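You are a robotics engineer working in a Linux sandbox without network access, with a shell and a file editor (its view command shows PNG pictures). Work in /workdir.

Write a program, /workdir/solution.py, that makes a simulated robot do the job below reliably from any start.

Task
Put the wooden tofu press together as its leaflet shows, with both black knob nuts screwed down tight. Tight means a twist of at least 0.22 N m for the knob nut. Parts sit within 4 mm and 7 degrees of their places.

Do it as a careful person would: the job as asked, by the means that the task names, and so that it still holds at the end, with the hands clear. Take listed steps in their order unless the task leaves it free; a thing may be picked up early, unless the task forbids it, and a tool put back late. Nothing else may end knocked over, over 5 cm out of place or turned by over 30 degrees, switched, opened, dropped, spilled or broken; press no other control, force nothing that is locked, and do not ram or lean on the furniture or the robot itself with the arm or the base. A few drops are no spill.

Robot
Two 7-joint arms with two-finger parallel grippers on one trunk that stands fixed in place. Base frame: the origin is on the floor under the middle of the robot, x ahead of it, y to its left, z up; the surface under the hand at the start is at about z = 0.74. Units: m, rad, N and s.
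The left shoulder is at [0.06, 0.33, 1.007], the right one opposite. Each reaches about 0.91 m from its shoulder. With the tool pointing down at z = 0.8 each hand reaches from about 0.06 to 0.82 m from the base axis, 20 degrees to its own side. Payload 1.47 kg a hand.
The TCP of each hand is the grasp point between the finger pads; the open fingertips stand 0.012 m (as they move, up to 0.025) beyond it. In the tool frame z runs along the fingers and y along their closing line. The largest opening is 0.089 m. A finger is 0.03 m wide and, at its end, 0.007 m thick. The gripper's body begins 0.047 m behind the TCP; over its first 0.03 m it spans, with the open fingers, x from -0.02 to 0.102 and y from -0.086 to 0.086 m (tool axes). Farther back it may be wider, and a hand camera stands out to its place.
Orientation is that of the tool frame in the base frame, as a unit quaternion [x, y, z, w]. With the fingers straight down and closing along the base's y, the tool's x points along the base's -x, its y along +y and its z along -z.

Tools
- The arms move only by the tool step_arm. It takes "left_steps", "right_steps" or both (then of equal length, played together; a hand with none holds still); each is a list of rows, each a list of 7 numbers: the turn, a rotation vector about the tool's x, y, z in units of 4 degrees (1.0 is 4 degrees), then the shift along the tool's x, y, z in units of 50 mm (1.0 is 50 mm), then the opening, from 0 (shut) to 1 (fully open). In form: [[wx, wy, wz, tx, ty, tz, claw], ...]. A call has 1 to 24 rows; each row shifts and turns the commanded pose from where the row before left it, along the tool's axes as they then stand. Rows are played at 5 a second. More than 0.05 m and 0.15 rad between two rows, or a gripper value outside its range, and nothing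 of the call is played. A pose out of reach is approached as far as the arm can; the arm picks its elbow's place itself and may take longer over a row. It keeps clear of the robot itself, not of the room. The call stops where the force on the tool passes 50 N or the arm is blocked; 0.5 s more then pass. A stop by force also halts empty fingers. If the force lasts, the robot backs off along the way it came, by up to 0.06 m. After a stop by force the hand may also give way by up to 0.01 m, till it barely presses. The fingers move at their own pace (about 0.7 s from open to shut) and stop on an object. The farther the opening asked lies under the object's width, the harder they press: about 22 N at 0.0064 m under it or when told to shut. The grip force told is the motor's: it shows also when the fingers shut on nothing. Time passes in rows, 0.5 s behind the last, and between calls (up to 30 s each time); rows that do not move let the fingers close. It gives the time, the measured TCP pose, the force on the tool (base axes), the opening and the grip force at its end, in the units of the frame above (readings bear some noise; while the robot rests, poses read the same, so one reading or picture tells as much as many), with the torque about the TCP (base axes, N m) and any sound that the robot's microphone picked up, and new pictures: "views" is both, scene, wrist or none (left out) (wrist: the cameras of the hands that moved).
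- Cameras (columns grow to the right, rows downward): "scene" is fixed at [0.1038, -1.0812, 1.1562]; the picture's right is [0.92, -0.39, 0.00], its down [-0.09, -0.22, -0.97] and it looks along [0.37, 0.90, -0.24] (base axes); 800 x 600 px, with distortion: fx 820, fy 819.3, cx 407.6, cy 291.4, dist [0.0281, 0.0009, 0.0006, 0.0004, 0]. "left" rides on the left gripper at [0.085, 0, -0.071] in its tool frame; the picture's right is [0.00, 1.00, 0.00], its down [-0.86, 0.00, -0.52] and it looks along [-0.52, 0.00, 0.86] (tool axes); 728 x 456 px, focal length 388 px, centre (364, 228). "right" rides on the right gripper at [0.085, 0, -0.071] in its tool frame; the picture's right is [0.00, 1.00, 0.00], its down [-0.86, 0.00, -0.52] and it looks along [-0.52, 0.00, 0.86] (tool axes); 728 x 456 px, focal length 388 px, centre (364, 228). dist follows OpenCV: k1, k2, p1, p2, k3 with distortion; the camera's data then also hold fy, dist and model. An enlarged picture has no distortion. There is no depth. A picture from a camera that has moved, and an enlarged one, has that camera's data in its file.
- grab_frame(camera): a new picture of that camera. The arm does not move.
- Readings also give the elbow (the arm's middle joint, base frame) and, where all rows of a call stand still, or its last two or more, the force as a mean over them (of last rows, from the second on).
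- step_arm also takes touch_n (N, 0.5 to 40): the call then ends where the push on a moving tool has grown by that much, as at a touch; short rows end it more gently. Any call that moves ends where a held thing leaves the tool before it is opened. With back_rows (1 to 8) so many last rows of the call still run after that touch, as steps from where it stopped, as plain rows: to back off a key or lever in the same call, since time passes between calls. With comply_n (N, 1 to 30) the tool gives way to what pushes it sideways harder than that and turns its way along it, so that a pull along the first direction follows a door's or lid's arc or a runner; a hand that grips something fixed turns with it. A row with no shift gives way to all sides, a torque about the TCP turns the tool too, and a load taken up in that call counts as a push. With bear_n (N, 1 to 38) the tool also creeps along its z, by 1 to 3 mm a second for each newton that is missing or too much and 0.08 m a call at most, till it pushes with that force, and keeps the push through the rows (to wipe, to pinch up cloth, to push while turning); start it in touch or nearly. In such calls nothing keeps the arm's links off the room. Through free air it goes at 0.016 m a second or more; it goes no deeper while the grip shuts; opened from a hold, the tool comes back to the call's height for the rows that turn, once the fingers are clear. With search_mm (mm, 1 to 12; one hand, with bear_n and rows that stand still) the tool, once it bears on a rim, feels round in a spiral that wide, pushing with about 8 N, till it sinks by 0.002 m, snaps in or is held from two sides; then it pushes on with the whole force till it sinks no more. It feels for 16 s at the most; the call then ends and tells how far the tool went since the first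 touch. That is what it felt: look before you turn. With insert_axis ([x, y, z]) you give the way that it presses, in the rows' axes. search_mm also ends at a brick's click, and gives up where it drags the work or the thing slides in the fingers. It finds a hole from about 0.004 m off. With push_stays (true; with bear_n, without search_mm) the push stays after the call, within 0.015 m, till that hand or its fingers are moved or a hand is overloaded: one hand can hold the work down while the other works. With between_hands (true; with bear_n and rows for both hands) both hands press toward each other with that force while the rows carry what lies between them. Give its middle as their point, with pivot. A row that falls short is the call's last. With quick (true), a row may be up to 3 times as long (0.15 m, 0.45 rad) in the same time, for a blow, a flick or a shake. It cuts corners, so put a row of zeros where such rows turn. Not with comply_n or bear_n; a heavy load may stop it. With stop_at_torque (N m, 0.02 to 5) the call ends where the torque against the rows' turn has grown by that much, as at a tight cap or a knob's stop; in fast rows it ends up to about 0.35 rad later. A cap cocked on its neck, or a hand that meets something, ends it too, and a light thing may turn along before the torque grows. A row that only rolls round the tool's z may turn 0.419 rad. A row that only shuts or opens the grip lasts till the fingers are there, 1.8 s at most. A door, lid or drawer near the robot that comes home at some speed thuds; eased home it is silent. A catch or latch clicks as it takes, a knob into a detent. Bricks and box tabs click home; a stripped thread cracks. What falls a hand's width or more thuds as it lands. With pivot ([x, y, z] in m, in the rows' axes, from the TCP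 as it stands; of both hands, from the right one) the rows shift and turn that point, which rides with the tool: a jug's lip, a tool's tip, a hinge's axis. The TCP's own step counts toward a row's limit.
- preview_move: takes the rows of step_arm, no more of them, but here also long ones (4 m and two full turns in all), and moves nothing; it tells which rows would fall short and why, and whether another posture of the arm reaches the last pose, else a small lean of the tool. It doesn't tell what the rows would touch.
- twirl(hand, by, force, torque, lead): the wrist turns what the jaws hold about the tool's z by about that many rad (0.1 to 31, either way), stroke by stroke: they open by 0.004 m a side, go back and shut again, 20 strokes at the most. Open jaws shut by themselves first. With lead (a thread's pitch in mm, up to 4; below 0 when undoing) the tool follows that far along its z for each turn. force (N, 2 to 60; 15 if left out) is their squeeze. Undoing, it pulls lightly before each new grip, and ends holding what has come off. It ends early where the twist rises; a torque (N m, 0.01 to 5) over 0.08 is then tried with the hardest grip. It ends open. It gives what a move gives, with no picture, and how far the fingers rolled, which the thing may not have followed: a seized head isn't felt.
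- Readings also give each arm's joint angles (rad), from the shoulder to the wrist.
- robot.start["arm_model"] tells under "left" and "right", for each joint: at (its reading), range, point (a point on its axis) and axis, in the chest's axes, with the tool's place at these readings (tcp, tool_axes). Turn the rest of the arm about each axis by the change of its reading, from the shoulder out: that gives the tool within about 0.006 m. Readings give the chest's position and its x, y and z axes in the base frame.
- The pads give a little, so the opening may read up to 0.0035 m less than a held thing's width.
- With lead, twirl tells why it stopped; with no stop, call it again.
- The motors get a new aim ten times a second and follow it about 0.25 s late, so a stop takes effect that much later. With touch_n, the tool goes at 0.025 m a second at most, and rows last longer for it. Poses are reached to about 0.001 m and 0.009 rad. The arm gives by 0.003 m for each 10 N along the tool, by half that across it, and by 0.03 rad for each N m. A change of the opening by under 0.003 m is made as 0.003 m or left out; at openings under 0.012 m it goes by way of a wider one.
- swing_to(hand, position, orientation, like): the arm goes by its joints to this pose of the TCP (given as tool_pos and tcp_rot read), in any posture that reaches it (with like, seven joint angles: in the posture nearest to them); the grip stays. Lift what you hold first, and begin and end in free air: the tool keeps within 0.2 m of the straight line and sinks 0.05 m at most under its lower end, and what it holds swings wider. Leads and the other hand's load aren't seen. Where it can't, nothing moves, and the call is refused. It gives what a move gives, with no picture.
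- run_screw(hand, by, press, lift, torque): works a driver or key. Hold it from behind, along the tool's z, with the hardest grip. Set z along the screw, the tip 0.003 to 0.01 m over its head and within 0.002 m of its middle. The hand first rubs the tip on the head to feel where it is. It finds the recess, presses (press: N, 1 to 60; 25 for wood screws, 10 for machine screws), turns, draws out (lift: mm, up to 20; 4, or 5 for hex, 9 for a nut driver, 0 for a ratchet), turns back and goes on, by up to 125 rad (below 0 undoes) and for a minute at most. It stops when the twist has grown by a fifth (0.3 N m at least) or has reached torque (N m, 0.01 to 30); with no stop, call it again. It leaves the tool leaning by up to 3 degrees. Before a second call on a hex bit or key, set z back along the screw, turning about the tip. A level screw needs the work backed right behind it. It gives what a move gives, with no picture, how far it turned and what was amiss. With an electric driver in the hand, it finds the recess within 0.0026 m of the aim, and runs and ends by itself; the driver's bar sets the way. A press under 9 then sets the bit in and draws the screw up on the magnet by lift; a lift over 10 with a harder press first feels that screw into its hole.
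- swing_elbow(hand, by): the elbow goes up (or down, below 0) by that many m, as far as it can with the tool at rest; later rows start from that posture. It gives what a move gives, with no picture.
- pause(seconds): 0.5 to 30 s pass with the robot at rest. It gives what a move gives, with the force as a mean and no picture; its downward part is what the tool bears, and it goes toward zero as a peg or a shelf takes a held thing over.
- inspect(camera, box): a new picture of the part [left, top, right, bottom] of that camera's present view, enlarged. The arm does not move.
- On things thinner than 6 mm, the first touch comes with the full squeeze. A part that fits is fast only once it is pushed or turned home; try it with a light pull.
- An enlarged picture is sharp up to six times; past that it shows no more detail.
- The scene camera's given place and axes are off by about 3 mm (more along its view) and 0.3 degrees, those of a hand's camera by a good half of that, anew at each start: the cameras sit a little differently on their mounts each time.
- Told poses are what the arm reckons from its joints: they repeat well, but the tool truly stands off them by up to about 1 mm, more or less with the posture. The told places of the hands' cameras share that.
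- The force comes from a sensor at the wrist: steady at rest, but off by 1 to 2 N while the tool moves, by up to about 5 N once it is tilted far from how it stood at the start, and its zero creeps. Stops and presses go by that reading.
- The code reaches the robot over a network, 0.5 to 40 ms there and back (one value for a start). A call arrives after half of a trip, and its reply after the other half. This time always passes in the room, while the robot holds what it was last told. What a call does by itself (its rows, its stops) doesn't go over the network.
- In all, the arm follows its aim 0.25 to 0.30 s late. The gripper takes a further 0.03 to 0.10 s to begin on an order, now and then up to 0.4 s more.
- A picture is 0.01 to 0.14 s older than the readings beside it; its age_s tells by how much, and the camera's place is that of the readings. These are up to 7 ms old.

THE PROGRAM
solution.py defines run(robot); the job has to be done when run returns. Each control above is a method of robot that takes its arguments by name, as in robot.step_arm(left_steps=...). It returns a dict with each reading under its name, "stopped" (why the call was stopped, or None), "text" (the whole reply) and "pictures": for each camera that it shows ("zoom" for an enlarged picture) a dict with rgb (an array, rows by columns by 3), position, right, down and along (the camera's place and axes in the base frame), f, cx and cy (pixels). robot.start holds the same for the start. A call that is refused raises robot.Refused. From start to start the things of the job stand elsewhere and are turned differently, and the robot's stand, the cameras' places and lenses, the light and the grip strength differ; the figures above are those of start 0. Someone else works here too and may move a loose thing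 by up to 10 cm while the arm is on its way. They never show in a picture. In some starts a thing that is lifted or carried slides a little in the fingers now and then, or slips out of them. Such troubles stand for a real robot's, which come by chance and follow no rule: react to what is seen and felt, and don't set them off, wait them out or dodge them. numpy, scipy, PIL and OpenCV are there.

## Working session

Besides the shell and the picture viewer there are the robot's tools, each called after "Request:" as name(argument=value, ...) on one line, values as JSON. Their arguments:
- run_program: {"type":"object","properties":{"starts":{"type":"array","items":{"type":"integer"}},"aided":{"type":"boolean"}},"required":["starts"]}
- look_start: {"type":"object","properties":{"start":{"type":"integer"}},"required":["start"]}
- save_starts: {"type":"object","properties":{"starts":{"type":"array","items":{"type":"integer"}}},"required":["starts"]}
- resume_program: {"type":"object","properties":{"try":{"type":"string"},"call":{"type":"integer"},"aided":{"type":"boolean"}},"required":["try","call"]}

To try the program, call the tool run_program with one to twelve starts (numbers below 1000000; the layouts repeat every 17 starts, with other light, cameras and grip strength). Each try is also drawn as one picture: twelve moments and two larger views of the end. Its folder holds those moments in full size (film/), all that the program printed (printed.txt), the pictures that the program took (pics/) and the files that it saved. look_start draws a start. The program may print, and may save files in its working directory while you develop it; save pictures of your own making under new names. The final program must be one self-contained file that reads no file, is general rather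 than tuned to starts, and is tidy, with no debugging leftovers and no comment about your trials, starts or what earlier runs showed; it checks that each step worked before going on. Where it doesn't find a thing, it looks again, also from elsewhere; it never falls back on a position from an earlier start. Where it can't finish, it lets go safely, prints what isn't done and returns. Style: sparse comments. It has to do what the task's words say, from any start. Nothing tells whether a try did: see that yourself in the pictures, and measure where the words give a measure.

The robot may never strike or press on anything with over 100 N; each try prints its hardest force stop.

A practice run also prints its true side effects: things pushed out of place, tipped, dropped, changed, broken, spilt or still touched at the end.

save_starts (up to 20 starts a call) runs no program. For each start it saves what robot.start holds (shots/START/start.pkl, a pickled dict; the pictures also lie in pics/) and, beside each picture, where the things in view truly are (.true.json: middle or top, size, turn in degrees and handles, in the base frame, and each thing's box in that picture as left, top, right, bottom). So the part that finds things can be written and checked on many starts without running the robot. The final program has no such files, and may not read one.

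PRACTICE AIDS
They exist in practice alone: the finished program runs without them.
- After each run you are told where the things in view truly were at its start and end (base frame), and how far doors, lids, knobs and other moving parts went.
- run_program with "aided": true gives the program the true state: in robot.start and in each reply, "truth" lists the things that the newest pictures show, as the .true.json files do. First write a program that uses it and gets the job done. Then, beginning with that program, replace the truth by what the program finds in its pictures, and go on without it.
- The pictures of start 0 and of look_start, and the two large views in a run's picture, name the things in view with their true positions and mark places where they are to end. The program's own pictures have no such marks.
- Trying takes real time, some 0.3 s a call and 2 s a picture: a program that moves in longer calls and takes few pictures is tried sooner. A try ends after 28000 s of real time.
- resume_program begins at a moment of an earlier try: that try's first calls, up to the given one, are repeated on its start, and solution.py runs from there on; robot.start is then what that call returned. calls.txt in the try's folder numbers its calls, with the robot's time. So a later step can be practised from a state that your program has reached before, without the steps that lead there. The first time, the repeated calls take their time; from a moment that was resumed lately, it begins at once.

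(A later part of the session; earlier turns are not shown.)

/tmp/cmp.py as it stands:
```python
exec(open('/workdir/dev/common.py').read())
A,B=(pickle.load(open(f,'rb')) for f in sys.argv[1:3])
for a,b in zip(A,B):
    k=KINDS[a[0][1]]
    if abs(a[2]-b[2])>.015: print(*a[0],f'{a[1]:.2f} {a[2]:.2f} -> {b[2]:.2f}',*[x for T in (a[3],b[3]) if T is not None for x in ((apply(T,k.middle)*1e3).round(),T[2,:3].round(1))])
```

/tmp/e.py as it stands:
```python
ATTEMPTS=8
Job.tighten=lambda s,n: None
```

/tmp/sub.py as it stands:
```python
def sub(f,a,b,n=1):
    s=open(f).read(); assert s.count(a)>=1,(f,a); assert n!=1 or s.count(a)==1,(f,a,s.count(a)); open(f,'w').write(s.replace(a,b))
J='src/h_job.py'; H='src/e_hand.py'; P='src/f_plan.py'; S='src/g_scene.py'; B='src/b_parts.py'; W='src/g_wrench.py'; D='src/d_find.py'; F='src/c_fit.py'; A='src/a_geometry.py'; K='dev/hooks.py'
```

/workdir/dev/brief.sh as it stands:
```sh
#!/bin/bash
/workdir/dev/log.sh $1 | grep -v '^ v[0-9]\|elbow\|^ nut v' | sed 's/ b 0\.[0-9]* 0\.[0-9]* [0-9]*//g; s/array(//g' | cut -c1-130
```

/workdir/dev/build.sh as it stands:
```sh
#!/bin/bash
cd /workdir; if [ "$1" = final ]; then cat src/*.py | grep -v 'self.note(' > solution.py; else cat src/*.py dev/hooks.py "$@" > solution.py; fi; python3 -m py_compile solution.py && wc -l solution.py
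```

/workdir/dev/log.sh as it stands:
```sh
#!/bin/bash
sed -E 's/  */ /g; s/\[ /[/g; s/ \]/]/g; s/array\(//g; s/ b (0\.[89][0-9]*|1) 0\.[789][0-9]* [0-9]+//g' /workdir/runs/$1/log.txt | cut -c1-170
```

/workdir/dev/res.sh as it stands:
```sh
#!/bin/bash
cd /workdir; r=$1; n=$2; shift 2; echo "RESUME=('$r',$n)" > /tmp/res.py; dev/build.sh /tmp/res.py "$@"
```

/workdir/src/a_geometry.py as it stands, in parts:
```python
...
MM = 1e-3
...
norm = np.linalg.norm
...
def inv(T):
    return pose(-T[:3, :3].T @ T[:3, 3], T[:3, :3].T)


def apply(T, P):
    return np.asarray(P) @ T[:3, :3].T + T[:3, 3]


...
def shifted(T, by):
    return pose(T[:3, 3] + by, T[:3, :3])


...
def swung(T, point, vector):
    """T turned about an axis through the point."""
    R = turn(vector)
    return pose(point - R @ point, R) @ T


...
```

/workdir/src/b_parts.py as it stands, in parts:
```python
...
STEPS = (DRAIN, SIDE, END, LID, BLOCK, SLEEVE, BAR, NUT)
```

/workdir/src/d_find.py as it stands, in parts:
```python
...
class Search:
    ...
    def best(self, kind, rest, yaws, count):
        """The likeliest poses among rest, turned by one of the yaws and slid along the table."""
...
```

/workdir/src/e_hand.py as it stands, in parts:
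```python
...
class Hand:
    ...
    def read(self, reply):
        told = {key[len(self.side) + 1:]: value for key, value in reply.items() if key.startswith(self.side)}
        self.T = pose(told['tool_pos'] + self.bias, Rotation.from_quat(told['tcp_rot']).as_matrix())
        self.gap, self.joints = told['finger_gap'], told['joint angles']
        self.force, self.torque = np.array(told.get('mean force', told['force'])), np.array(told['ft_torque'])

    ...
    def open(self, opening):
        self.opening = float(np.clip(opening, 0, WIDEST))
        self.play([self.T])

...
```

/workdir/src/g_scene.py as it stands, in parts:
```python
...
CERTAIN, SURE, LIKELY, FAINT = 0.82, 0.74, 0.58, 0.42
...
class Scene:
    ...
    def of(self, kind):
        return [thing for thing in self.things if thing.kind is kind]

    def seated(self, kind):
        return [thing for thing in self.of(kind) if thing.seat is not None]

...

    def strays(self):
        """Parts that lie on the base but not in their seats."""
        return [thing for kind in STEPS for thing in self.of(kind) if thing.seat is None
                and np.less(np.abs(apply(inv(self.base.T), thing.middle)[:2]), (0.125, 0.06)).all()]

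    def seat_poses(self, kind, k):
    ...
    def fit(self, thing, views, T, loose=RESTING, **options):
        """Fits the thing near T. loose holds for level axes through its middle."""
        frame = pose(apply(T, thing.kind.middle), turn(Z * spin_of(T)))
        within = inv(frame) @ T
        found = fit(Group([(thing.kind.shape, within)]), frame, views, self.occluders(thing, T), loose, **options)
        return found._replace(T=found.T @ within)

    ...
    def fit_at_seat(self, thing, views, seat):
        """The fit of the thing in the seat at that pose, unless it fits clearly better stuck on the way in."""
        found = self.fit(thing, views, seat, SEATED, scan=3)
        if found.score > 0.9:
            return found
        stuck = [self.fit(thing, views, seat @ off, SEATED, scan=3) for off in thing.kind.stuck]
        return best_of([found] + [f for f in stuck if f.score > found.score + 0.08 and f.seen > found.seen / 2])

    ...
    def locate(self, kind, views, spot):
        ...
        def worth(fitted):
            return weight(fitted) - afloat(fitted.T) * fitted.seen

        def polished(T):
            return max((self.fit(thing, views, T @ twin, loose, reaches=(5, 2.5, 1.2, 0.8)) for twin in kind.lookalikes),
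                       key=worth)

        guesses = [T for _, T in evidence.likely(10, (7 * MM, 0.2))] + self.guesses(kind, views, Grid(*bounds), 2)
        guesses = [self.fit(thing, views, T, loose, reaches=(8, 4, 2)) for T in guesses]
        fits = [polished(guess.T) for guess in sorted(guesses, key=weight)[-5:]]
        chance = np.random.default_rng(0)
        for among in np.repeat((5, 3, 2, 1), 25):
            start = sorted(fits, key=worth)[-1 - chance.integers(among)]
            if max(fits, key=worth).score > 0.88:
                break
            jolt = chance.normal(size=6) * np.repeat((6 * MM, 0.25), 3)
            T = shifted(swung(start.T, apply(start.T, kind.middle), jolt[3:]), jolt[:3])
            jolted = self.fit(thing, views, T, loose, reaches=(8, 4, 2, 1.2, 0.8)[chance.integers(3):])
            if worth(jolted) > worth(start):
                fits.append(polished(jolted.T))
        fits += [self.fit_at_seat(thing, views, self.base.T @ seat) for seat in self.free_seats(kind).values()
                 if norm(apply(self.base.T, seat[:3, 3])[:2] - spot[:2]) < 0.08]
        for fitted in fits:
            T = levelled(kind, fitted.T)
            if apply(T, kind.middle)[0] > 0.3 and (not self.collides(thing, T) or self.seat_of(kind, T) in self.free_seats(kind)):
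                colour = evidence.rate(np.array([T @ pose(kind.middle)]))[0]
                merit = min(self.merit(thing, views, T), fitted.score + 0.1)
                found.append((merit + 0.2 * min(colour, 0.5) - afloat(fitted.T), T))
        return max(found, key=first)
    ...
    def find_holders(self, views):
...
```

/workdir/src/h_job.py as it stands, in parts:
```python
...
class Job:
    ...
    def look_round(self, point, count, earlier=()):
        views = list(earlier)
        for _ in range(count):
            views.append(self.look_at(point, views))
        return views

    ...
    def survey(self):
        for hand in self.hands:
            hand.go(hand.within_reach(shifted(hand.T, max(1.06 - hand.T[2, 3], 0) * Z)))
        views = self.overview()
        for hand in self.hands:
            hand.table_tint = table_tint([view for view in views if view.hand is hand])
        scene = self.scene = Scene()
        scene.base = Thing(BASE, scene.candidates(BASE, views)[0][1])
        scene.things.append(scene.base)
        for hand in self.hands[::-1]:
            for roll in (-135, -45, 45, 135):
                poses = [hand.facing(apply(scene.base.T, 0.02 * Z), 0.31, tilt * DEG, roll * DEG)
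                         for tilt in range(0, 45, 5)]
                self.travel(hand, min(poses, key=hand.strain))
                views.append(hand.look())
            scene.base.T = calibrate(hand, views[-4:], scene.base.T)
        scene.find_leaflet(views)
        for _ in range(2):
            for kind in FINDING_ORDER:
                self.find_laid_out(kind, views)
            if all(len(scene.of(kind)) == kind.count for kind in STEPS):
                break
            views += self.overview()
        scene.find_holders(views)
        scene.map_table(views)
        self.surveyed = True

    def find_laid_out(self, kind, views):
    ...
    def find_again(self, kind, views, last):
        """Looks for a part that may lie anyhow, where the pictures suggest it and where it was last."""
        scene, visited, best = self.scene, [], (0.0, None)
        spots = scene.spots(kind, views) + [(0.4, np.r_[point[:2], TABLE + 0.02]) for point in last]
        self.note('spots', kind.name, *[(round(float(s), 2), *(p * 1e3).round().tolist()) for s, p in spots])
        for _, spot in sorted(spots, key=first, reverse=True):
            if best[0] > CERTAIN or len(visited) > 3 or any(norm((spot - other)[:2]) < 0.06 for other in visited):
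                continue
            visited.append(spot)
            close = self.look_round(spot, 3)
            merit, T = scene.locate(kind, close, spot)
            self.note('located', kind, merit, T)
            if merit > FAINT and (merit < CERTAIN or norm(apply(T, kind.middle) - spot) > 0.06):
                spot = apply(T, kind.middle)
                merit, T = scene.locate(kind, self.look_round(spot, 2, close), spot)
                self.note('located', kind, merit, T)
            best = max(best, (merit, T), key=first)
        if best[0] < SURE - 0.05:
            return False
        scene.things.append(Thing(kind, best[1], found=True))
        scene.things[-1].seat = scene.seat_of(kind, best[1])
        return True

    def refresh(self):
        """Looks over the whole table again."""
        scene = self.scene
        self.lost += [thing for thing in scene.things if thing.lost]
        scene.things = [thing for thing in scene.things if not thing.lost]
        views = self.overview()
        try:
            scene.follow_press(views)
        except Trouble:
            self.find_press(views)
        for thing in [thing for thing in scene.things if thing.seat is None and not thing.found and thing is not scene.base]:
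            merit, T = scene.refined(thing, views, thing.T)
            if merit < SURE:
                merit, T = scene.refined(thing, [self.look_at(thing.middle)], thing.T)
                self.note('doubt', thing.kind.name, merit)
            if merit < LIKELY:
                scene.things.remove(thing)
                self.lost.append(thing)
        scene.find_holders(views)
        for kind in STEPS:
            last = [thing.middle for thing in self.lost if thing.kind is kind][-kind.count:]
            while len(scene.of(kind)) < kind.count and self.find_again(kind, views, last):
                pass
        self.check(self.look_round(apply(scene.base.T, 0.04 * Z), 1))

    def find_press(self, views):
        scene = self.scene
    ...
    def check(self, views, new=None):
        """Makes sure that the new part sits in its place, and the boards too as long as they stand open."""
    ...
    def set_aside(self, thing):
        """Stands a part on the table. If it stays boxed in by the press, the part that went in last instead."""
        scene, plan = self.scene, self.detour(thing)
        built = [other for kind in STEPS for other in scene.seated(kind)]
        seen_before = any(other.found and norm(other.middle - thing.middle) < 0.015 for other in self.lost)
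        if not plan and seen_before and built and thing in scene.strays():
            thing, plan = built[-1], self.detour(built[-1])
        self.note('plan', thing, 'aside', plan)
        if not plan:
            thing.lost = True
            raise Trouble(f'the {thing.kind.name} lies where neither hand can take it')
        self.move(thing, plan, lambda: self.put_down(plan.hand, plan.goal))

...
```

```bash
cd /workdir; python3 - <<'E'
exec(open('/tmp/sub.py').read())
s=open(S).read(); a=s.index('        chance = np.random.default_rng(0)'); b=s.index('        fits += [self.fit_at_seat(thing, views, self.base.T @ seat)')
s=s[:a]+'''        for k, jolt in enumerate(np.random.default_rng(0).normal(size=(140, 6)) * np.repeat((7 * MM, 0.3), 3)):
            if max(fits, key=worth).score > 0.88:
                break
            start = fits[k % 5]
            T = shifted(swung(start.T, apply(start.T, kind.middle), jolt[3:]), jolt[:3] - 3 * MM * Z)
            jolted = self.fit(thing, views, T, loose, reaches=(8, 4, 2, 1.2, 0.8))
            if worth(jolted) > worth(start):
                fits.append(start)
                fits[k % 5] = polished(jolted.T)
'''+s[b:]
open(S,'w').write(s)
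E
export OMP_NUM_THREADS=1 OPENBLAS_NUM_THREADS=1; time python3 dev/locall.py /tmp/l2.pkl '04[478]_*' '05*'; python3 /tmp/cmp.py /tmp/l0.pkl /tmp/l2.pkl
```

```text
45 cases; mean s 12.89877437485589
047_start23 knob nut 94 96 0.56 0.55 -> 0.58 [616. 418. 756.] [ 0.7  0.7 -0.1] [616. 418. 756.] [ 0.7  0.7 -0.1]
047_start23 knob nut 94 98 0.51 0.42 -> 0.47 [616. 423. 756.] [ 0.7  0.7 -0.2] [613. 411. 766.] [-0.9 -0.4  0.1]
047_start23 knob nut 102 104 0.37 0.34 -> 0.36 [821.  45. 756.] [ 0.7  0.7 -0. ] [831.  52. 757.] [-0.1 -0.1 -1. ]
048_start21 knob nut 81 85 0.84 0.82 -> 0.84 [553.  98. 752.] [-0.  0.  1.] [553.  98. 752.] [ 0. -0.  1.]
048_start40 sleeve 73 75 0.37 0.32 -> 0.36 [426. 179. 771.] [0.8 0.  0.6] [432. 194. 750.] [ 1. -0.  0.]
057_start35 lid 82 84 0.34 0.29 -> 0.37 [520. -32. 774.] [ 0.2 -1.  -0.2] [524. -21. 766.] [ 0.5 -0.1 -0.9]
057_start35 knob nut 156 158 0.39 0.35 -> 0.41 [677. -31. 906.] [ 0.2  0.4 -0.9] [676.  23. 871.] [ 0.1  0.6 -0.8]
057_start35 knob nut 239 241 0.38 0.43 -> 0.45 [564. -82. 778.] [ 1.  -0.1 -0. ] [565. -81. 779.] [-0.9 -0.4 -0. ]
057_start37 cross bar 75 77 0.43 0.43 -> 1.04 [460.  74. 761.] [ 0. -1. -0.] [461.  71. 761.] [ 0.1  0.1 -1. ]
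057_start37 cross bar 75 79 0.44 0.97 -> 1.02 [461.  72. 759.] [ 0.1 -0.1  1. ] [461.  71. 762.] [ 0.1 -0.1  1. ]
057_start41 knob nut 134 138 0.74 0.74 -> 0.75 [ 680. -106.  752.] [-0.  0.  1.] [ 680. -106.  752.] [-0.  0.  1.]
057_start41 knob nut 139 141 0.40 0.38 -> 0.40 [ 861. -185.  766.] [ 0.9  0.3 -0.2] [ 852. -182.  765.] [ 0.7  0.7 -0.2]
057_start44 end board 30 32 0.48 0.41 -> 0.62 [747. 222. 774.] [-0.9 -0.5  0.1] [751. 216. 787.] [-0.6  0.5  0.7]
057_start44 end board 30 34 0.61 0.58 -> 0.60 [647. 203. 804.] [-0.  -0.4 -0.9] [655. 203. 805.] [-0.  -0.5 -0.9]
057_start44 end board 43 45 0.71 0.73 -> 0.76 [638. 148. 784.] [ 0.5  0.8 -0. ] [642. 148. 787.] [ 0.4  0.9 -0. ]
057_start44 end board 43 47 0.72 0.63 -> 0.85 [634. 148. 786.] [ 0.6 -0.8 -0. ] [640. 148. 779.] [ 0.4 -0.9  0. ]
057_start44 end board 57 59 0.64 0.61 -> 0.83 [641. 147. 789.] [ 0.4 -0.9  0.3] [640. 148. 779.] [ 0.4 -0.9  0. ]
057_start44 end board 57 61 0.42 0.60 -> 0.79 [639. 148. 789.] [-0.3  1.  -0.1] [640. 148. 779.] [-0.4  0.9  0. ]
057_start46 end board 35 37 0.43 0.47 -> 0.96 [583. 211. 769.] [-0.7 -0.7  0.2] [586. 206. 760.] [ 0.4 -0.9 -0.2]
058_start44 end board 4 6 0.51 0.53 -> 0.61 [638. 150. 791.] [0.3 0.9 0.4] [639. 150. 787.] [0.3 0.9 0.2]
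058_start44 end board 4 8 0.45 0.43 -> 0.54 [623. 149. 797.] [-1.  -0.1  0.1] [639. 149. 790.] [0.2 0.9 0.3]
real	5m14.702s
user	9m46.422s
sys	0m3.593s
```

```bash
cd /workdir; python3 - <<'E'
exec(open('/tmp/sub.py').read())
sub(J,'''        if best[0] < SURE - 0.05:
            return False
''','''        if best[0] < LIKELY or best[0] < SURE - 0.05 and not scene.on_base(apply(best[1], kind.middle)):
            return False
''')
sub(J,'''        scene.find_holders(views)
        for kind in STEPS:
''','''        scene.find_holders(views)
        self.check(self.look_round(apply(scene.base.T, 0.04 * Z), 1))
        for kind in STEPS:
''')
sub(J,'''                pass
        self.check(self.look_round(apply(scene.base.T, 0.04 * Z), 1))
''','''                pass
''')
sub(S,'''    def strays(self):
        """Parts that lie on the base but not in their seats."""
        return [thing for kind in STEPS for thing in self.of(kind) if thing.seat is None
                and np.less(np.abs(apply(inv(self.base.T), thing.middle)[:2]), (0.125, 0.06)).all()]
''','''    def on_base(self, point):
        return np.less(np.abs(apply(inv(self.base.T), point)[:2]), (0.125, 0.06)).all()

    def strays(self):
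        """Parts that lie on the base but not in their seats."""
        return [thing for kind in STEPS for thing in self.of(kind) if thing.seat is None and self.on_base(thing.middle)]
''')
sub(J,'''        built = [other for kind in STEPS for other in scene.seated(kind)]
''','''        built = [other for kind in STEPS for other in scene.of(kind) if other is not thing and scene.on_base(other.middle)]
''')
sub(J,'''        seen_before = any(other.found and norm(other.middle - thing.middle) < 0.015 for other in self.lost)
''','''        seen_before = any(other.kind is thing.kind and norm(other.middle - thing.middle) < 0.02 for other in self.lost)
''')
E
dev/res.sh 057_start44 370 /tmp/e.py
```

```text
2297 solution.py
```

Request:
resume_program(try="057_start44", call=370)

```text
start 44: the program ran to its end; ended at 1618 s after 485 calls; force stops 0; side effects: none; picture: runs/059_start44/film.png
truly, at the start (base frame, m): tofu press base middle [0.696, 0.151, 0.811], turned 2.0 degrees; ribbed drain board middle [0.535, 0.366, 0.749], turned 2.0 degrees; grooved side board middle [0.691, 0.361, 0.779], turned -98.0 degrees; end board middle [0.637, 0.318, 0.774], turned -98.0 degrees; grooved side board middle [0.739, 0.355, 0.779], turned -98.0 degrees; end board middle [0.651, 0.417, 0.774], turned -98.0 degrees; pressing lid middle [0.562, -0.16, 0.767], turned 117.0 degrees; round pressing block middle [0.63, -0.038, 0.753], turned -3.0 degrees; stop sleeve middle [0.753, -0.133, 0.79], turned 97.0 degrees; stop sleeve middle [0.761, -0.197, 0.79], turned 97.0 degrees; cross bar middle [0.5, 0.192, 0.749], turned -81.0 degrees; knob nut middle [0.667, -0.186, 0.749], turned 29.0 degrees; knob nut middle [0.809, -0.064, 0.749], turned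 115.0 degrees; baked mooncake middle [0.577, -0.345, 0.761], turned -100.0 degrees; green drying rack middle [0.691, 0.361, 0.751], turned -98.0 degrees; cooling board middle [0.622, -0.345, 0.745], turned -90.0 degrees
truly, at the end (base frame, m): tofu press base middle [0.698, 0.154, 0.811], turned 1.0 degrees; grooved side board middle [0.698, 0.19, 0.785], turned 1.0 degrees; end board middle [0.762, 0.155, 0.79], turned 90.0 degrees; grooved side board middle [0.698, 0.118, 0.785], turned -179.0 degrees; end board middle [0.633, 0.153, 0.79], turned -89.0 degrees; pressing lid middle [0.698, 0.154, 0.804], turned 1.0 degrees; round pressing block middle [0.698, 0.154, 0.831], turned 14.0 degrees; stop sleeve middle [0.803, 0.156, 0.804], turned 95.0 degrees; stop sleeve middle [0.594, 0.153, 0.804], turned 143.0 degrees; cross bar middle [0.698, 0.154, 0.854], turned -179.0 degrees; knob nut middle [0.593, 0.153, 0.879], turned -180.0 degrees; knob nut middle [0.803, 0.155, 0.879], turned 135.0 degrees; red gift box left front ear middle [0.501, -0.507, 0.741], turned to -0.0 degrees (shut 90.0, open 0.0); red gift box front wall middle [0.501, -0.62, 0.741], turned to 0.0 degrees (shut 90.0, open 0.0); silver divider middle [0.617, 0.635, 0.784], turned -90.0 degrees; red gift box left outer wall middle [0.585, -0.501, 0.741], turned to -0.0 degrees (shut 90.0, open 0.0)
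truly, parts that move: red gift box left front ear turns from 90 (shut) to 0 (open) degrees: -0 at the start, -0 to -0 on the way, -0 at the end; red gift box front wall turns from 90 (shut) to 0 (open) degrees: 0 at the start, 0 to 0 on the way, 0 at the end; red gift box left outer wall turns from 90 (shut) to 0 (open) degrees: -0 at the start, -0 to -0 on the way, -0 at the end
Trouble: the end board lies where neither hand can take it
Not done: 2 knob nut to tighten
```

```bash
cd /workdir; dev/brief.sh 059_start44 | head -24; dev/build.sh
```

```text
@372
PLAN end board [637.84 148.25 784.12] aside None
Trouble: the end board lies where neither hand can take it h 0.9 h 0.77
 IN side0 v4 0.91 n361 [-0.4 -0.7 1.] [-2.2 1.2 -0.]
 spots end board (0.4, 638.0, 148.0, 760.0)
 located v7 end board 0.85 ([640., 149., 780.]), [0.39, 0.92, -0.01]))
@424
PLAN side board [696.08 192.48 784.88] aside left cost 0.7 tilt 11 lean 0 tip [-14. 0. 30.]
 refined v8 side board 0.92 [0.99 0.23 -0.01] gap 0.0121 F28.1
@454
PLAN end board [640.21 149.22 779.94] aside left cost 20.7 tilt 27 lean 7 tip [0. 1.18 48.]
 refined v10 end board 0.85 [-0.13 -0.03 -0.] gap 0.0671 F28.0
@475
PLAN side board [558. 308. 771.] 1 left cost 0.7 tilt 10 lean 0 tip [-14. 0. 38.]
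 refined v12 side board 0.97 [-0.34 -0.35 -0.19] gap 0.0121 F28.0 side 0.85 [-1.7 1.4 0.]
 IN side1 v15 0.98 n132 [-0.5 0.6 0.1] [1.5 0.4 -0.3]
@506
PLAN end board [651.19 416.49 774.] 0 left cost 4.1 tilt 25 lean 0 tip [0. 0. 13.]
 refined v16 end board 0.9 [1.05 -0.83 -0.9] gap 0.0101 F27.9 side 0.83 [-0. 4. -1.4]
 IN end 0 v19 0.86 n152 [0.1 0. 1.1] [0.2 0.6 -0.1]
@535
PLAN end board [718. 12. 745.] aside left cost 16.2 tilt 35 lean 0 tip [0. -6. 20.]
 refined v20 end board 0.92 [-1.68 0. 0.] gap 0.0668 F28.1
2294 solution.py
```

Request:
run_program(starts=[48,49,50,51,52,53,54,55])

```text
start 48: the program ran to its end; ended at 1972 s after 1110 calls; force stops 0; side effects: none; picture: runs/060_start48/film.png
truly, at the start (base frame, m): tofu press base middle [0.642, -0.077, 0.811], turned -176.0 degrees; ribbed drain board middle [0.447, 0.26, 0.749], turned 97.0 degrees; grooved side board middle [0.609, 0.172, 0.779], turned -101.0 degrees; end board middle [0.552, 0.132, 0.774], turned -101.0 degrees; grooved side board middle [0.656, 0.163, 0.779], turned -101.0 degrees; end board middle [0.571, 0.231, 0.774], turned -101.0 degrees; pressing lid middle [0.474, -0.304, 0.767], turned -44.0 degrees; round pressing block middle [0.489, -0.194, 0.753], turned -69.0 degrees; stop sleeve middle [0.736, -0.211, 0.79], turned 92.0 degrees; stop sleeve middle [0.737, -0.274, 0.79], turned 92.0 degrees; cross bar middle [0.477, 0.005, 0.749], turned -89.0 degrees; knob nut middle [0.403, -0.024, 0.749], turned -13.0 degrees; knob nut middle [0.729, -0.386, 0.749], turned -118.0 degrees; green drying rack middle [0.609, 0.172, 0.751], turned -101.0 degrees; baked mooncake middle [0.527, -0.445, 0.761], turned -100.0 degrees; cooling board middle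 [0.572, -0.445, 0.745], turned -90.0 degrees
truly, at the end (base frame, m): tofu press base middle [0.637, -0.084, 0.811], turned 178.0 degrees; grooved side board middle [0.639, -0.048, 0.785], turned -2.0 degrees; end board middle [0.702, -0.087, 0.79], turned -93.0 degrees; grooved side board middle [0.636, -0.12, 0.785], turned 178.0 degrees; end board middle [0.572, -0.081, 0.79], turned 87.0 degrees; pressing lid middle [0.637, -0.084, 0.804], turned -3.0 degrees; round pressing block middle [0.638, -0.084, 0.831], turned -72.0 degrees; stop sleeve middle [0.532, -0.08, 0.804], turned 43.0 degrees; stop sleeve middle [0.742, -0.089, 0.804], turned 109.0 degrees; cross bar middle [0.637, -0.084, 0.854], turned 177.0 degrees; knob nut middle [0.742, -0.089, 0.872], turned -126.0 degrees; knob nut middle [0.532, -0.08, 0.872], turned -173.0 degrees; silver divider middle [0.567, 0.535, 0.784], turned -90.0 degrees; silver divider middle [0.602, 0.535, 0.784], turned -90.0 degrees; baked mooncake middle [0.527, -0.445, 0.761], turned -100.0 degrees; red gift box left inner wall middle [0.535, -0.54, 0.741], turned to 0.0 degrees (shut 90.0, open 0.0)
truly, parts that move: red gift box left front ear turns from 90 (shut) to 0 (open) degrees: -0 at the start, -0 to -0 on the way, -0 at the end; red gift box left inner wall turns from 90 (shut) to 0 (open) degrees: 0 at the start, 0 to 0 on the way, 0 at the end
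Trouble: the drain board slipped out of the fingers
Trouble: the drain board slipped out of the fingers
Trouble: the drain board slipped out of the fingers
Trouble: the cross bar slipped out of the fingers
The press is together and both knob nuts are tight.

start 49: the program ran to its end; ended at 1526 s after 814 calls; force stops 0; side effects: none; picture: runs/060_start49/film.png
truly, at the start (base frame, m): tofu press base middle [0.666, 0.112, 0.811], turned -81.0 degrees; ribbed drain board middle [0.479, 0.377, 0.749], turned 89.0 degrees; grooved side board middle [0.659, 0.368, 0.779], turned -98.0 degrees; end board middle [0.605, 0.325, 0.774], turned -98.0 degrees; grooved side board middle [0.707, 0.361, 0.779], turned -98.0 degrees; end board middle [0.618, 0.424, 0.774], turned -98.0 degrees; pressing lid middle [0.545, -0.145, 0.767], turned -24.0 degrees; round pressing block middle [0.775, -0.153, 0.753], turned 12.0 degrees; stop sleeve middle [0.662, -0.103, 0.79], turned 103.0 degrees; stop sleeve middle [0.677, -0.165, 0.79], turned 103.0 degrees; cross bar middle [0.467, 0.161, 0.749], turned -90.0 degrees; knob nut middle [0.477, -0.25, 0.749], turned 145.0 degrees; knob nut middle [0.539, 0.004, 0.749], turned -74.0 degrees; green drying rack middle [0.659, 0.368, 0.751], turned -98.0 degrees; baked mooncake middle [0.527, -0.345, 0.761], turned -100.0 degrees; green peg stand middle [0.67, -0.134, 0.755], turned -77.0 degrees
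truly, at the end (base frame, m): tofu press base middle [0.664, 0.119, 0.811], turned -81.0 degrees; grooved side board middle [0.629, 0.113, 0.785], turned 99.0 degrees; end board middle [0.674, 0.054, 0.79], turned 9.0 degrees; grooved side board middle [0.7, 0.124, 0.785], turned -81.0 degrees; end board middle [0.655, 0.182, 0.79], turned -171.0 degrees; pressing lid middle [0.665, 0.119, 0.804], turned -82.0 degrees; round pressing block middle [0.665, 0.118, 0.831], turned 21.0 degrees; stop sleeve middle [0.648, 0.222, 0.804], turned -129.0 degrees; stop sleeve middle [0.679, 0.015, 0.804], turned 127.0 degrees; cross bar middle [0.664, 0.12, 0.854], turned -81.0 degrees; knob nut middle [0.68, 0.015, 0.872], turned -146.0 degrees; knob nut middle [0.648, 0.223, 0.872], turned -70.0 degrees; red gift box left front ear middle [0.451, -0.507, 0.741], turned to -0.0 degrees (shut 90.0, open 0.0); silver divider middle [0.567, 0.635, 0.784], turned -90.0 degrees; silver divider middle [0.602, 0.635, 0.784], turned -90.0 degrees; red gift box left outer wall middle [0.535, -0.501, 0.741], turned to -0.0 degrees (shut 90.0, open 0.0)
truly, parts that move: red gift box left front ear turns from 90 (shut) to 0 (open) degrees: -0 at the start, -0 to -0 on the way, -0 at the end; red gift box front wall turns from 90 (shut) to 0 (open) degrees: 0 at the start, 0 to 0 on the way, 0 at the end; red gift box left outer wall turns from 90 (shut) to 0 (open) degrees: -0 at the start, -0 to -0 on the way, -0 at the end
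Trouble: the lid is not where it was seen
The press is together and both knob nuts are tight.

start 50: the program ran to its end; ended at 1539 s after 806 calls; force stops 0; side effects: none; picture: runs/060_start50/film.png
truly, at the start (base frame, m): tofu press base middle [0.703, 0.044, 0.811], turned -112.0 degrees; ribbed drain board middle [0.604, 0.28, 0.749], turned 130.0 degrees; grooved side board middle [0.75, 0.303, 0.779], turned -92.0 degrees; end board middle [0.7, 0.255, 0.774], turned -92.0 degrees; grooved side board middle [0.798, 0.301, 0.779], turned -92.0 degrees; end board middle [0.704, 0.355, 0.774], turned -92.0 degrees; pressing lid middle [0.548, -0.188, 0.767], turned -4.0 degrees; round pressing block middle [0.48, 0.122, 0.753], turned 31.0 degrees; stop sleeve middle [0.697, -0.148, 0.79], turned 59.0 degrees; stop sleeve middle [0.664, -0.203, 0.79], turned 59.0 degrees; cross bar middle [0.552, 0.04, 0.749], turned -88.0 degrees; knob nut middle [0.568, -0.297, 0.749], turned -27.0 degrees; knob nut middle [0.806, -0.193, 0.749], turned -89.0 degrees; silver divider middle [0.617, 0.585, 0.784], turned -90.0 degrees; silver divider middle [0.652, 0.585, 0.784], turned -90.0 degrees; copper divider middle [0.687, 0.585, 0.784], turned -90.0 degrees
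truly, at the end (base frame, m): tofu press base middle [0.694, 0.051, 0.811], turned -112.0 degrees; grooved side board middle [0.661, 0.064, 0.785], turned 68.0 degrees; end board middle [0.719, 0.111, 0.79], turned 158.0 degrees; grooved side board middle [0.727, 0.037, 0.785], turned -112.0 degrees; end board middle [0.669, -0.009, 0.79], turned 158.0 degrees; pressing lid middle [0.694, 0.05, 0.804], turned 68.0 degrees; round pressing block middle [0.695, 0.049, 0.831], turned 114.0 degrees; stop sleeve middle [0.734, 0.148, 0.804], turned 22.0 degrees; stop sleeve middle [0.654, -0.046, 0.804], turned 82.0 degrees; cross bar middle [0.694, 0.05, 0.854], turned 67.0 degrees; knob nut middle [0.654, -0.046, 0.872], turned 79.0 degrees; knob nut middle [0.734, 0.148, 0.872], turned -72.0 degrees; silver divider middle [0.617, 0.585, 0.784], turned -90.0 degrees; silver divider middle [0.652, 0.585, 0.784], turned -90.0 degrees; baked mooncake middle [0.577, -0.395, 0.761], turned -100.0 degrees
The press is together and both knob nuts are tight.

start 51: the program ran to its end; ended at 1476 s after 770 calls; force stops 0; side effects: none; picture: runs/060_start51/film.png
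truly, at the start (base frame, m): tofu press base middle [0.653, 0.032, 0.811], turned -106.0 degrees; ribbed drain board middle [0.516, 0.245, 0.749], turned 66.0 degrees; grooved side board middle [0.676, 0.3, 0.779], turned -70.0 degrees; end board middle [0.647, 0.237, 0.774], turned -70.0 degrees; grooved side board middle [0.721, 0.316, 0.779], turned -70.0 degrees; end board middle [0.614, 0.331, 0.774], turned -70.0 degrees; pressing lid middle [0.472, -0.18, 0.767], turned -95.0 degrees; round pressing block middle [0.476, -0.294, 0.753], turned 168.0 degrees; stop sleeve middle [0.618, -0.157, 0.79], turned 101.0 degrees; stop sleeve middle [0.629, -0.22, 0.79], turned 101.0 degrees; cross bar middle [0.498, 0.018, 0.749], turned -90.0 degrees; knob nut middle [0.701, -0.196, 0.749], turned 103.0 degrees; knob nut middle [0.541, -0.197, 0.749], turned -5.0 degrees; baked mooncake middle [0.527, -0.395, 0.761], turned -100.0 degrees; cooling board middle [0.572, -0.395, 0.745], turned -90.0 degrees; green peg stand middle [0.623, -0.188, 0.755], turned -79.0 degrees
truly, at the end (base frame, m): tofu press base middle [0.646, 0.032, 0.811], turned -110.0 degrees; grooved side board middle [0.613, 0.044, 0.785], turned 70.0 degrees; end board middle [0.624, -0.03, 0.79], turned -20.0 degrees; grooved side board middle [0.68, 0.019, 0.785], turned -110.0 degrees; end board middle [0.668, 0.092, 0.79], turned -20.0 degrees; pressing lid middle [0.648, 0.031, 0.804], turned -110.0 degrees; round pressing block middle [0.649, 0.032, 0.831], turned -167.0 degrees; stop sleeve middle [0.683, 0.13, 0.804], turned 81.0 degrees; stop sleeve middle [0.61, -0.067, 0.804], turned -54.0 degrees; cross bar middle [0.647, 0.032, 0.854], turned 70.0 degrees; knob nut middle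 [0.61, -0.067, 0.872], turned 167.0 degrees; knob nut middle [0.683, 0.13, 0.872], turned -42.0 degrees; silver divider middle [0.567, 0.585, 0.784], turned -90.0 degrees; silver divider middle [0.602, 0.585, 0.784], turned -90.0 degrees; baked mooncake middle [0.527, -0.395, 0.761], turned -100.0 degrees; copper divider middle [0.637, 0.585, 0.784], turned -90.0 degrees
truly, parts that move: red gift box left inner wall turns from 90 (shut) to 0 (open) degrees: 0 at the start, 0 to 0 on the way, 0 at the end
The press is together and both knob nuts are tight.

start 52: the program ran to its end; ended at 1778 s after 938 calls; force stops 0; side effects: none; picture: runs/060_start52/film.png
truly, at the start (base frame, m): tofu press base middle [0.639, -0.02, 0.811], turned -98.0 degrees; ribbed drain board middle [0.494, 0.194, 0.749], turned 8.0 degrees; grooved side board middle [0.696, 0.242, 0.779], turned -91.0 degrees; end board middle [0.648, 0.192, 0.774], turned -91.0 degrees; grooved side board middle [0.744, 0.241, 0.779], turned -91.0 degrees; end board middle [0.649, 0.292, 0.774], turned -91.0 degrees; pressing lid middle [0.567, -0.313, 0.767], turned 35.0 degrees; round pressing block middle [0.604, -0.215, 0.753], turned 154.0 degrees; stop sleeve middle [0.689, -0.211, 0.79], turned 90.0 degrees; stop sleeve middle [0.688, -0.275, 0.79], turned 90.0 degrees; cross bar middle [0.509, -0.094, 0.749], turned -93.0 degrees; knob nut middle [0.798, -0.282, 0.749], turned 123.0 degrees; knob nut middle [0.434, -0.019, 0.749], turned -68.0 degrees; silver divider middle [0.567, 0.535, 0.784], turned -90.0 degrees; silver divider middle [0.602, 0.535, 0.784], turned -90.0 degrees; copper divider middle [0.637, 0.535, 0.784], turned -90.0 degrees
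truly, at the end (base frame, m): tofu press base middle [0.635, -0.016, 0.811], turned -103.0 degrees; grooved side board middle [0.6, -0.009, 0.785], turned 78.0 degrees; end board middle [0.621, -0.081, 0.79], turned -13.0 degrees; grooved side board middle [0.67, -0.025, 0.785], turned -103.0 degrees; end board middle [0.65, 0.047, 0.79], turned 167.0 degrees; pressing lid middle [0.635, -0.016, 0.804], turned 77.0 degrees; round pressing block middle [0.635, -0.017, 0.831], turned 20.0 degrees; stop sleeve middle [0.611, -0.119, 0.804], turned 107.0 degrees; stop sleeve middle [0.658, 0.086, 0.804], turned 124.0 degrees; cross bar middle [0.634, -0.016, 0.854], turned 77.0 degrees; knob nut middle [0.612, -0.118, 0.872], turned -14.0 degrees; knob nut middle [0.658, 0.086, 0.872], turned -80.0 degrees; silver divider middle [0.567, 0.535, 0.784], turned -90.0 degrees; red gift box left front ear middle [0.452, -0.607, 0.741], turned to -0.0 degrees (shut 90.0, open 0.0); baked mooncake middle [0.527, -0.445, 0.761], turned -100.0 degrees; silver divider middle [0.602, 0.535, 0.784], turned -90.0 degrees
truly, parts that move: red gift box left front ear turns from 90 (shut) to 0 (open) degrees: -0 at the start, -0 to -0 on the way, -0 at the end; red gift box left inner wall turns from 90 (shut) to 0 (open) degrees: 0 at the start, 0 to 0 on the way, 0 at the end
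Trouble: the drain board slipped out of the fingers
Trouble: the cross bar sits askew in the fingers
The press is together and both knob nuts are tight.

start 53: the program ran to its end; ended at 1615 s after 832 calls; force stops 0; side effects: none; picture: runs/060_start53/film.png
truly, at the start (base frame, m): tofu press base middle [0.652, 0.057, 0.811], turned -92.0 degrees; ribbed drain board middle [0.487, 0.345, 0.749], turned 19.0 degrees; grooved side board middle [0.67, 0.302, 0.779], turned -88.0 degrees; end board middle [0.623, 0.251, 0.774], turned -88.0 degrees; grooved side board middle [0.718, 0.303, 0.779], turned -88.0 degrees; end board middle [0.621, 0.351, 0.774], turned -88.0 degrees; pressing lid middle [0.441, -0.071, 0.767], turned 100.0 degrees; round pressing block middle [0.437, 0.112, 0.753], turned 47.0 degrees; stop sleeve middle [0.678, -0.183, 0.79], turned 100.0 degrees; stop sleeve middle [0.688, -0.246, 0.79], turned 100.0 degrees; cross bar middle [0.519, 0.094, 0.749], turned 92.0 degrees; knob nut middle [0.537, -0.077, 0.749], turned 102.0 degrees; knob nut middle [0.519, -0.274, 0.749], turned -23.0 degrees; baked mooncake middle [0.527, -0.395, 0.761], turned -100.0 degrees; cooling board middle [0.572, -0.395, 0.745], turned -90.0 degrees; green tea mooncake middle [0.617, -0.395, 0.761], turned -75.0 degrees
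truly, at the end (base frame, m): tofu press base middle [0.645, 0.06, 0.811], turned -93.0 degrees; grooved side board middle [0.681, 0.058, 0.785], turned -93.0 degrees; end board middle [0.642, -0.006, 0.79], turned -2.0 degrees; grooved side board middle [0.609, 0.061, 0.785], turned 87.0 degrees; end board middle [0.648, 0.124, 0.79], turned -3.0 degrees; pressing lid middle [0.646, 0.058, 0.804], turned 87.0 degrees; round pressing block middle [0.646, 0.058, 0.831], turned 90.0 degrees; stop sleeve middle [0.64, -0.044, 0.804], turned 173.0 degrees; stop sleeve middle [0.65, 0.165, 0.804], turned -120.0 degrees; cross bar middle [0.645, 0.061, 0.854], turned 87.0 degrees; knob nut middle [0.65, 0.165, 0.872], turned 129.0 degrees; knob nut middle [0.64, -0.045, 0.872], turned 145.0 degrees; silver divider middle [0.567, 0.585, 0.784], turned -90.0 degrees; red gift box left front ear middle [0.452, -0.557, 0.741], turned to -0.0 degrees (shut 90.0, open 0.0); silver divider middle [0.602, 0.585, 0.784], turned -90.0 degrees; red gift box front wall middle [0.451, -0.67, 0.741], turned to 0.0 degrees (shut 90.0, open 0.0)
truly, parts that move: red gift box left front ear turns from 90 (shut) to 0 (open) degrees: -0 at the start, -0 to -0 on the way, -0 at the end; red gift box front wall turns from 90 (shut) to 0 (open) degrees: 0 at the start, 0 to 0 on the way, 0 at the end; red gift box left wall top turns from 90 (shut) to 0 (open) degrees: 0 at the start, 0 to 0 on the way, 0 at the end
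Trouble: the drain board slipped out of the fingers
The press is together and both knob nuts are tight.

start 54: the program ran to its end; ended at 3681 s after 1634 calls; force stops 0; side effects: none; picture: runs/060_start54/film.png
truly, at the start (base frame, m): tofu press base middle [0.605, 0.114, 0.811], turned -97.0 degrees; ribbed drain board middle [0.461, 0.398, 0.749], turned 61.0 degrees; grooved side board middle [0.6, 0.366, 0.779], turned -86.0 degrees; end board middle [0.556, 0.313, 0.774], turned -86.0 degrees; grooved side board middle [0.648, 0.369, 0.779], turned -86.0 degrees; end board middle [0.549, 0.412, 0.774], turned -86.0 degrees; pressing lid middle [0.469, -0.173, 0.767], turned -77.0 degrees; round pressing block middle [0.445, 0.147, 0.753], turned -111.0 degrees; stop sleeve middle [0.599, -0.151, 0.79], turned 66.0 degrees; stop sleeve middle [0.573, -0.209, 0.79], turned 66.0 degrees; cross bar middle [0.387, 0.087, 0.749], turned -88.0 degrees; knob nut middle [0.649, -0.068, 0.749], turned -119.0 degrees; knob nut middle [0.75, -0.102, 0.749], turned -86.0 degrees; green tea mooncake middle [0.567, -0.345, 0.761], turned -75.0 degrees; cooling board middle [0.522, -0.345, 0.745], turned -90.0 degrees; green peg stand middle [0.586, -0.18, 0.755], turned -114.0 degrees
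truly, at the end (base frame, m): tofu press base middle [0.606, 0.114, 0.811], turned -96.0 degrees; grooved side board middle [0.642, 0.109, 0.785], turned -97.0 degrees; end board middle [0.599, 0.049, 0.79], turned -6.0 degrees; grooved side board middle [0.571, 0.117, 0.785], turned 84.0 degrees; end board middle [0.613, 0.177, 0.79], turned -6.0 degrees; pressing lid middle [0.606, 0.113, 0.804], turned -96.0 degrees; round pressing block middle [0.607, 0.113, 0.831], turned 168.0 degrees; stop sleeve middle [0.618, 0.219, 0.804], turned 45.0 degrees; stop sleeve middle [0.595, 0.01, 0.804], turned -165.0 degrees; cross bar middle [0.522, 0.108, 0.749], turned -92.0 degrees; knob nut middle [0.649, -0.068, 0.749], turned -119.0 degrees; knob nut middle [0.75, -0.102, 0.749], turned -86.0 degrees; silver divider middle [0.517, 0.635, 0.784], turned -90.0 degrees; red gift box left front ear middle [0.401, -0.507, 0.741], turned to -0.0 degrees (shut 90.0, open 0.0); red gift box front wall middle [0.401, -0.62, 0.741], turned to 0.0 degrees (shut 90.0, open 0.0); silver divider middle [0.552, 0.635, 0.784], turned -90.0 degrees
truly, parts that move: red gift box left front ear turns from 90 (shut) to 0 (open) degrees: -0 at the start, -0 to -0 on the way, -0 at the end; red gift box front wall turns from 90 (shut) to 0 (open) degrees: 0 at the start, 0 to 0 on the way, 0 at the end; red gift box left outer wall turns from 90 (shut) to 0 (open) degrees: -0 at the start, -0 to -0 on the way, -0 at the end
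: the cross bar lies where neither hand can take it
Trouble: the cross bar lies where neither hand can take it
Trouble: the cross bar lies where neither hand can take it
Trouble: the cross bar lies where neither hand can take it
Trouble: the cross bar lies where neither hand can take it
Trouble: the cross bar lies where neither hand can take it
Trouble: the cross bar lies where neither hand can take it
Trouble: the cross bar lies where neither hand can take it
Trouble: the cross bar lies where neither hand can take it
Not done: 1 cross bar to put in, 2 knob nut to put in, 2 knob nut to tighten

start 55: the program ran to its end; ended at 1746 s after 934 calls; force stops 0; side effects: none; picture: runs/060_start55/film.png
truly, at the start (base frame, m): tofu press base middle [0.671, 0.068, 0.811], turned -87.0 degrees; ribbed drain board middle [0.803, 0.355, 0.749], turned -62.0 degrees; grooved side board middle [0.602, 0.316, 0.779], turned -83.0 degrees; end board middle [0.561, 0.26, 0.774], turned -83.0 degrees; grooved side board middle [0.649, 0.322, 0.779], turned -83.0 degrees; end board middle [0.548, 0.36, 0.774], turned -83.0 degrees; pressing lid middle [0.508, -0.265, 0.767], turned -177.0 degrees; round pressing block middle [0.59, -0.145, 0.753], turned 90.0 degrees; stop sleeve middle [0.712, -0.179, 0.79], turned 86.0 degrees; stop sleeve middle [0.708, -0.243, 0.79], turned 86.0 degrees; cross bar middle [0.47, 0.012, 0.749], turned -98.0 degrees; knob nut middle [0.644, -0.313, 0.749], turned 162.0 degrees; knob nut middle [0.555, 0.099, 0.749], turned 154.0 degrees; green drying rack middle [0.602, 0.316, 0.751], turned -83.0 degrees; baked mooncake middle [0.527, -0.395, 0.761], turned -100.0 degrees; cooling board middle [0.572, -0.395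, 0.745], turned -90.0 degrees
truly, at the end (base frame, m): tofu press base middle [0.665, 0.074, 0.811], turned -86.0 degrees; grooved side board middle [0.701, 0.076, 0.785], turned -86.0 degrees; end board middle [0.669, 0.009, 0.79], turned -177.0 degrees; grooved side board middle [0.629, 0.071, 0.785], turned 94.0 degrees; end board middle [0.66, 0.138, 0.79], turned 4.0 degrees; pressing lid middle [0.666, 0.073, 0.804], turned 94.0 degrees; round pressing block middle [0.666, 0.073, 0.831], turned 65.0 degrees; stop sleeve middle [0.672, -0.03, 0.804], turned 150.0 degrees; stop sleeve middle [0.659, 0.179, 0.804], turned -179.0 degrees; cross bar middle [0.665, 0.075, 0.854], turned 94.0 degrees; knob nut middle [0.672, -0.031, 0.872], turned -51.0 degrees; knob nut middle [0.658, 0.179, 0.872], turned 171.0 degrees; silver divider middle [0.567, 0.585, 0.784], turned -90.0 degrees; red gift box left front ear middle [0.452, -0.557, 0.741], turned to -0.0 degrees (shut 90.0, open 0.0); silver divider middle [0.602, 0.585, 0.784], turned -90.0 degrees; red gift box front wall middle [0.451, -0.67, 0.741], turned to 0.0 degrees (shut 90.0, open 0.0)
truly, parts that move: red gift box left front ear turns from 90 (shut) to 0 (open) degrees: -0 at the start, -0 to -0 on the way, -0 at the end; red gift box front wall turns from 90 (shut) to 0 (open) degrees: 0 at the start, 0 to 0 on the way, 0 at the end; red gift box left wall top turns from 90 (shut) to 0 (open) degrees: 0 at the start, 0 to 0 on the way, 0 at the end
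Trouble: the fingers did not close on the drain board
The press is together and both knob nuts are tight.
```

```bash
cd /workdir; dev/brief.sh 060_start54 | grep -m1 -B8 -A6 'Trouble' | cut -c1-140; echo; dev/brief.sh 060_start48 | head -24 | cut -c1-120; dev/log.sh 060_start54 | grep -c Trouble; dev/log.sh 060_start54 | grep Trouble | cut -c1-50 | sort | uniq -c
```

```text
PLAN sleeve [598.12 -148.86 790.5] 1 left cost 3.0 tilt 10 lean 0 tip [0. 0. 24.]
 refined v46 sleeve 0.88 [3.28 0.74 0.] gap 0.0195 F28.1
 IN slee1 v51 0.95 n153 [0.5 -0.5 0.6] [-0.1 0.1 -0.]
 IN end 0 v51 0.00 n0 [-0. 0. 0.] [0. 0. -0.]
 IN end 1 v51 0.84 n214 [0.5 -1.1 2.1] [-4.5 -0.1 -0.]
@393
PLAN cross bar [386.82 87.26 749.] 0 left cost 2.0 tilt 0 lean 0 tip [-46. 0. 8.]
 refined v52 cross bar 0.94 [-0.45 -0.9 -1.05] gap 0.03 F27.8
Trouble: the cross bar slipped out of the fingers h 0.84 h 0.83
 spots cross bar (0.72, 521.0, 108.0, 752.0) (0.67, 501.0, 109.0, 811.0) (0.78, 524.0, 108.0, 749.0) (0.39, 522.0, 96.0, 749.0) (0
 located v60 cross bar 0.94 ([520., 109., 749.]), [0., 0., 1.]))
@458
PLAN cross bar [519.97 108.8 749.] aside None
Trouble: the cross bar lies where neither hand can take it h 0.89 h 0.85
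 spots cross bar (0.74, 516.0, 108.0, 757.0) (0.66, 553.0, 135.0, 825.0) (0.48, 549.0, 69.0, 830.0) (0.8, 524.0, 108.0, 749.0) (0.

 h 0.78 h 0.79
@81
PLAN drain board [448.08 261. 749.] 0 left cost 3.0 tilt 5 lean 0 tip [14. 0. 11.]
 refined v12 drain board 0.96 [0.57 1.22 -0.02] gap 0.0512 F28.1
Trouble: the drain board slipped out of the fingers h 0.7 h 0.87
 spots drain board (0.69, 445.0, 278.0, 748.0) (0.66, 436.0, 257.0, 804.0) (0.87, 446.0, 277.0, 749.0) (0.64, 435.0, 290
 located v20 drain board 0.96 ([444., 277., 749.]), [-0., 0., 1.]))
@152
PLAN drain board [444.45 276.93 749.] 0 left cost 3.0 tilt 5 lean 0 tip [14. 0. 11.]
 refined v21 drain board 0.88 [0.52 0.09 -0.06] gap 0.0512 F27.6
Trouble: the drain board slipped out of the fingers h 0.72 h 0.71
 spots drain board (0.22, 627.0, -89.0, 772.0) (0.4, 633.0, -86.0, 760.0)
 located v29 drain board 0.94 ([630., -89., 771.]), [0., -0., 1.]))
@220
PLAN drain board [629.91 -88.5 771.] 0 right cost 3.0 tilt 0 lean 0 tip [14. 0. 8.]
 refined v30 drain board 0.92 [0.39 0.1 0.06] gap 0.0512 F28.2
Trouble: the drain board slipped out of the fingers
 refined v35 sleeve 0.85 [-1.05 -0.32 0.]
 doubt sleeve 0.8
 refined v36 sleeve 0.87 [-0.94 -1.03 0.]
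 doubt sleeve 0.9 h 0.69 h 0.82
 spots drain board (0.22, 626.0, -84.0, 772.0) (0.21, 621.0, -127.0, 823.0) (0.4, 630.0, -89.0, 760.0)
 located v40 drain board 0.92 ([629., -92., 771.]), [0., -0., 1.]))
@301
20
     19 Trouble: the cross bar lies where neither hand can
      1 Trouble: the cross bar slipped out of the fingers 
```

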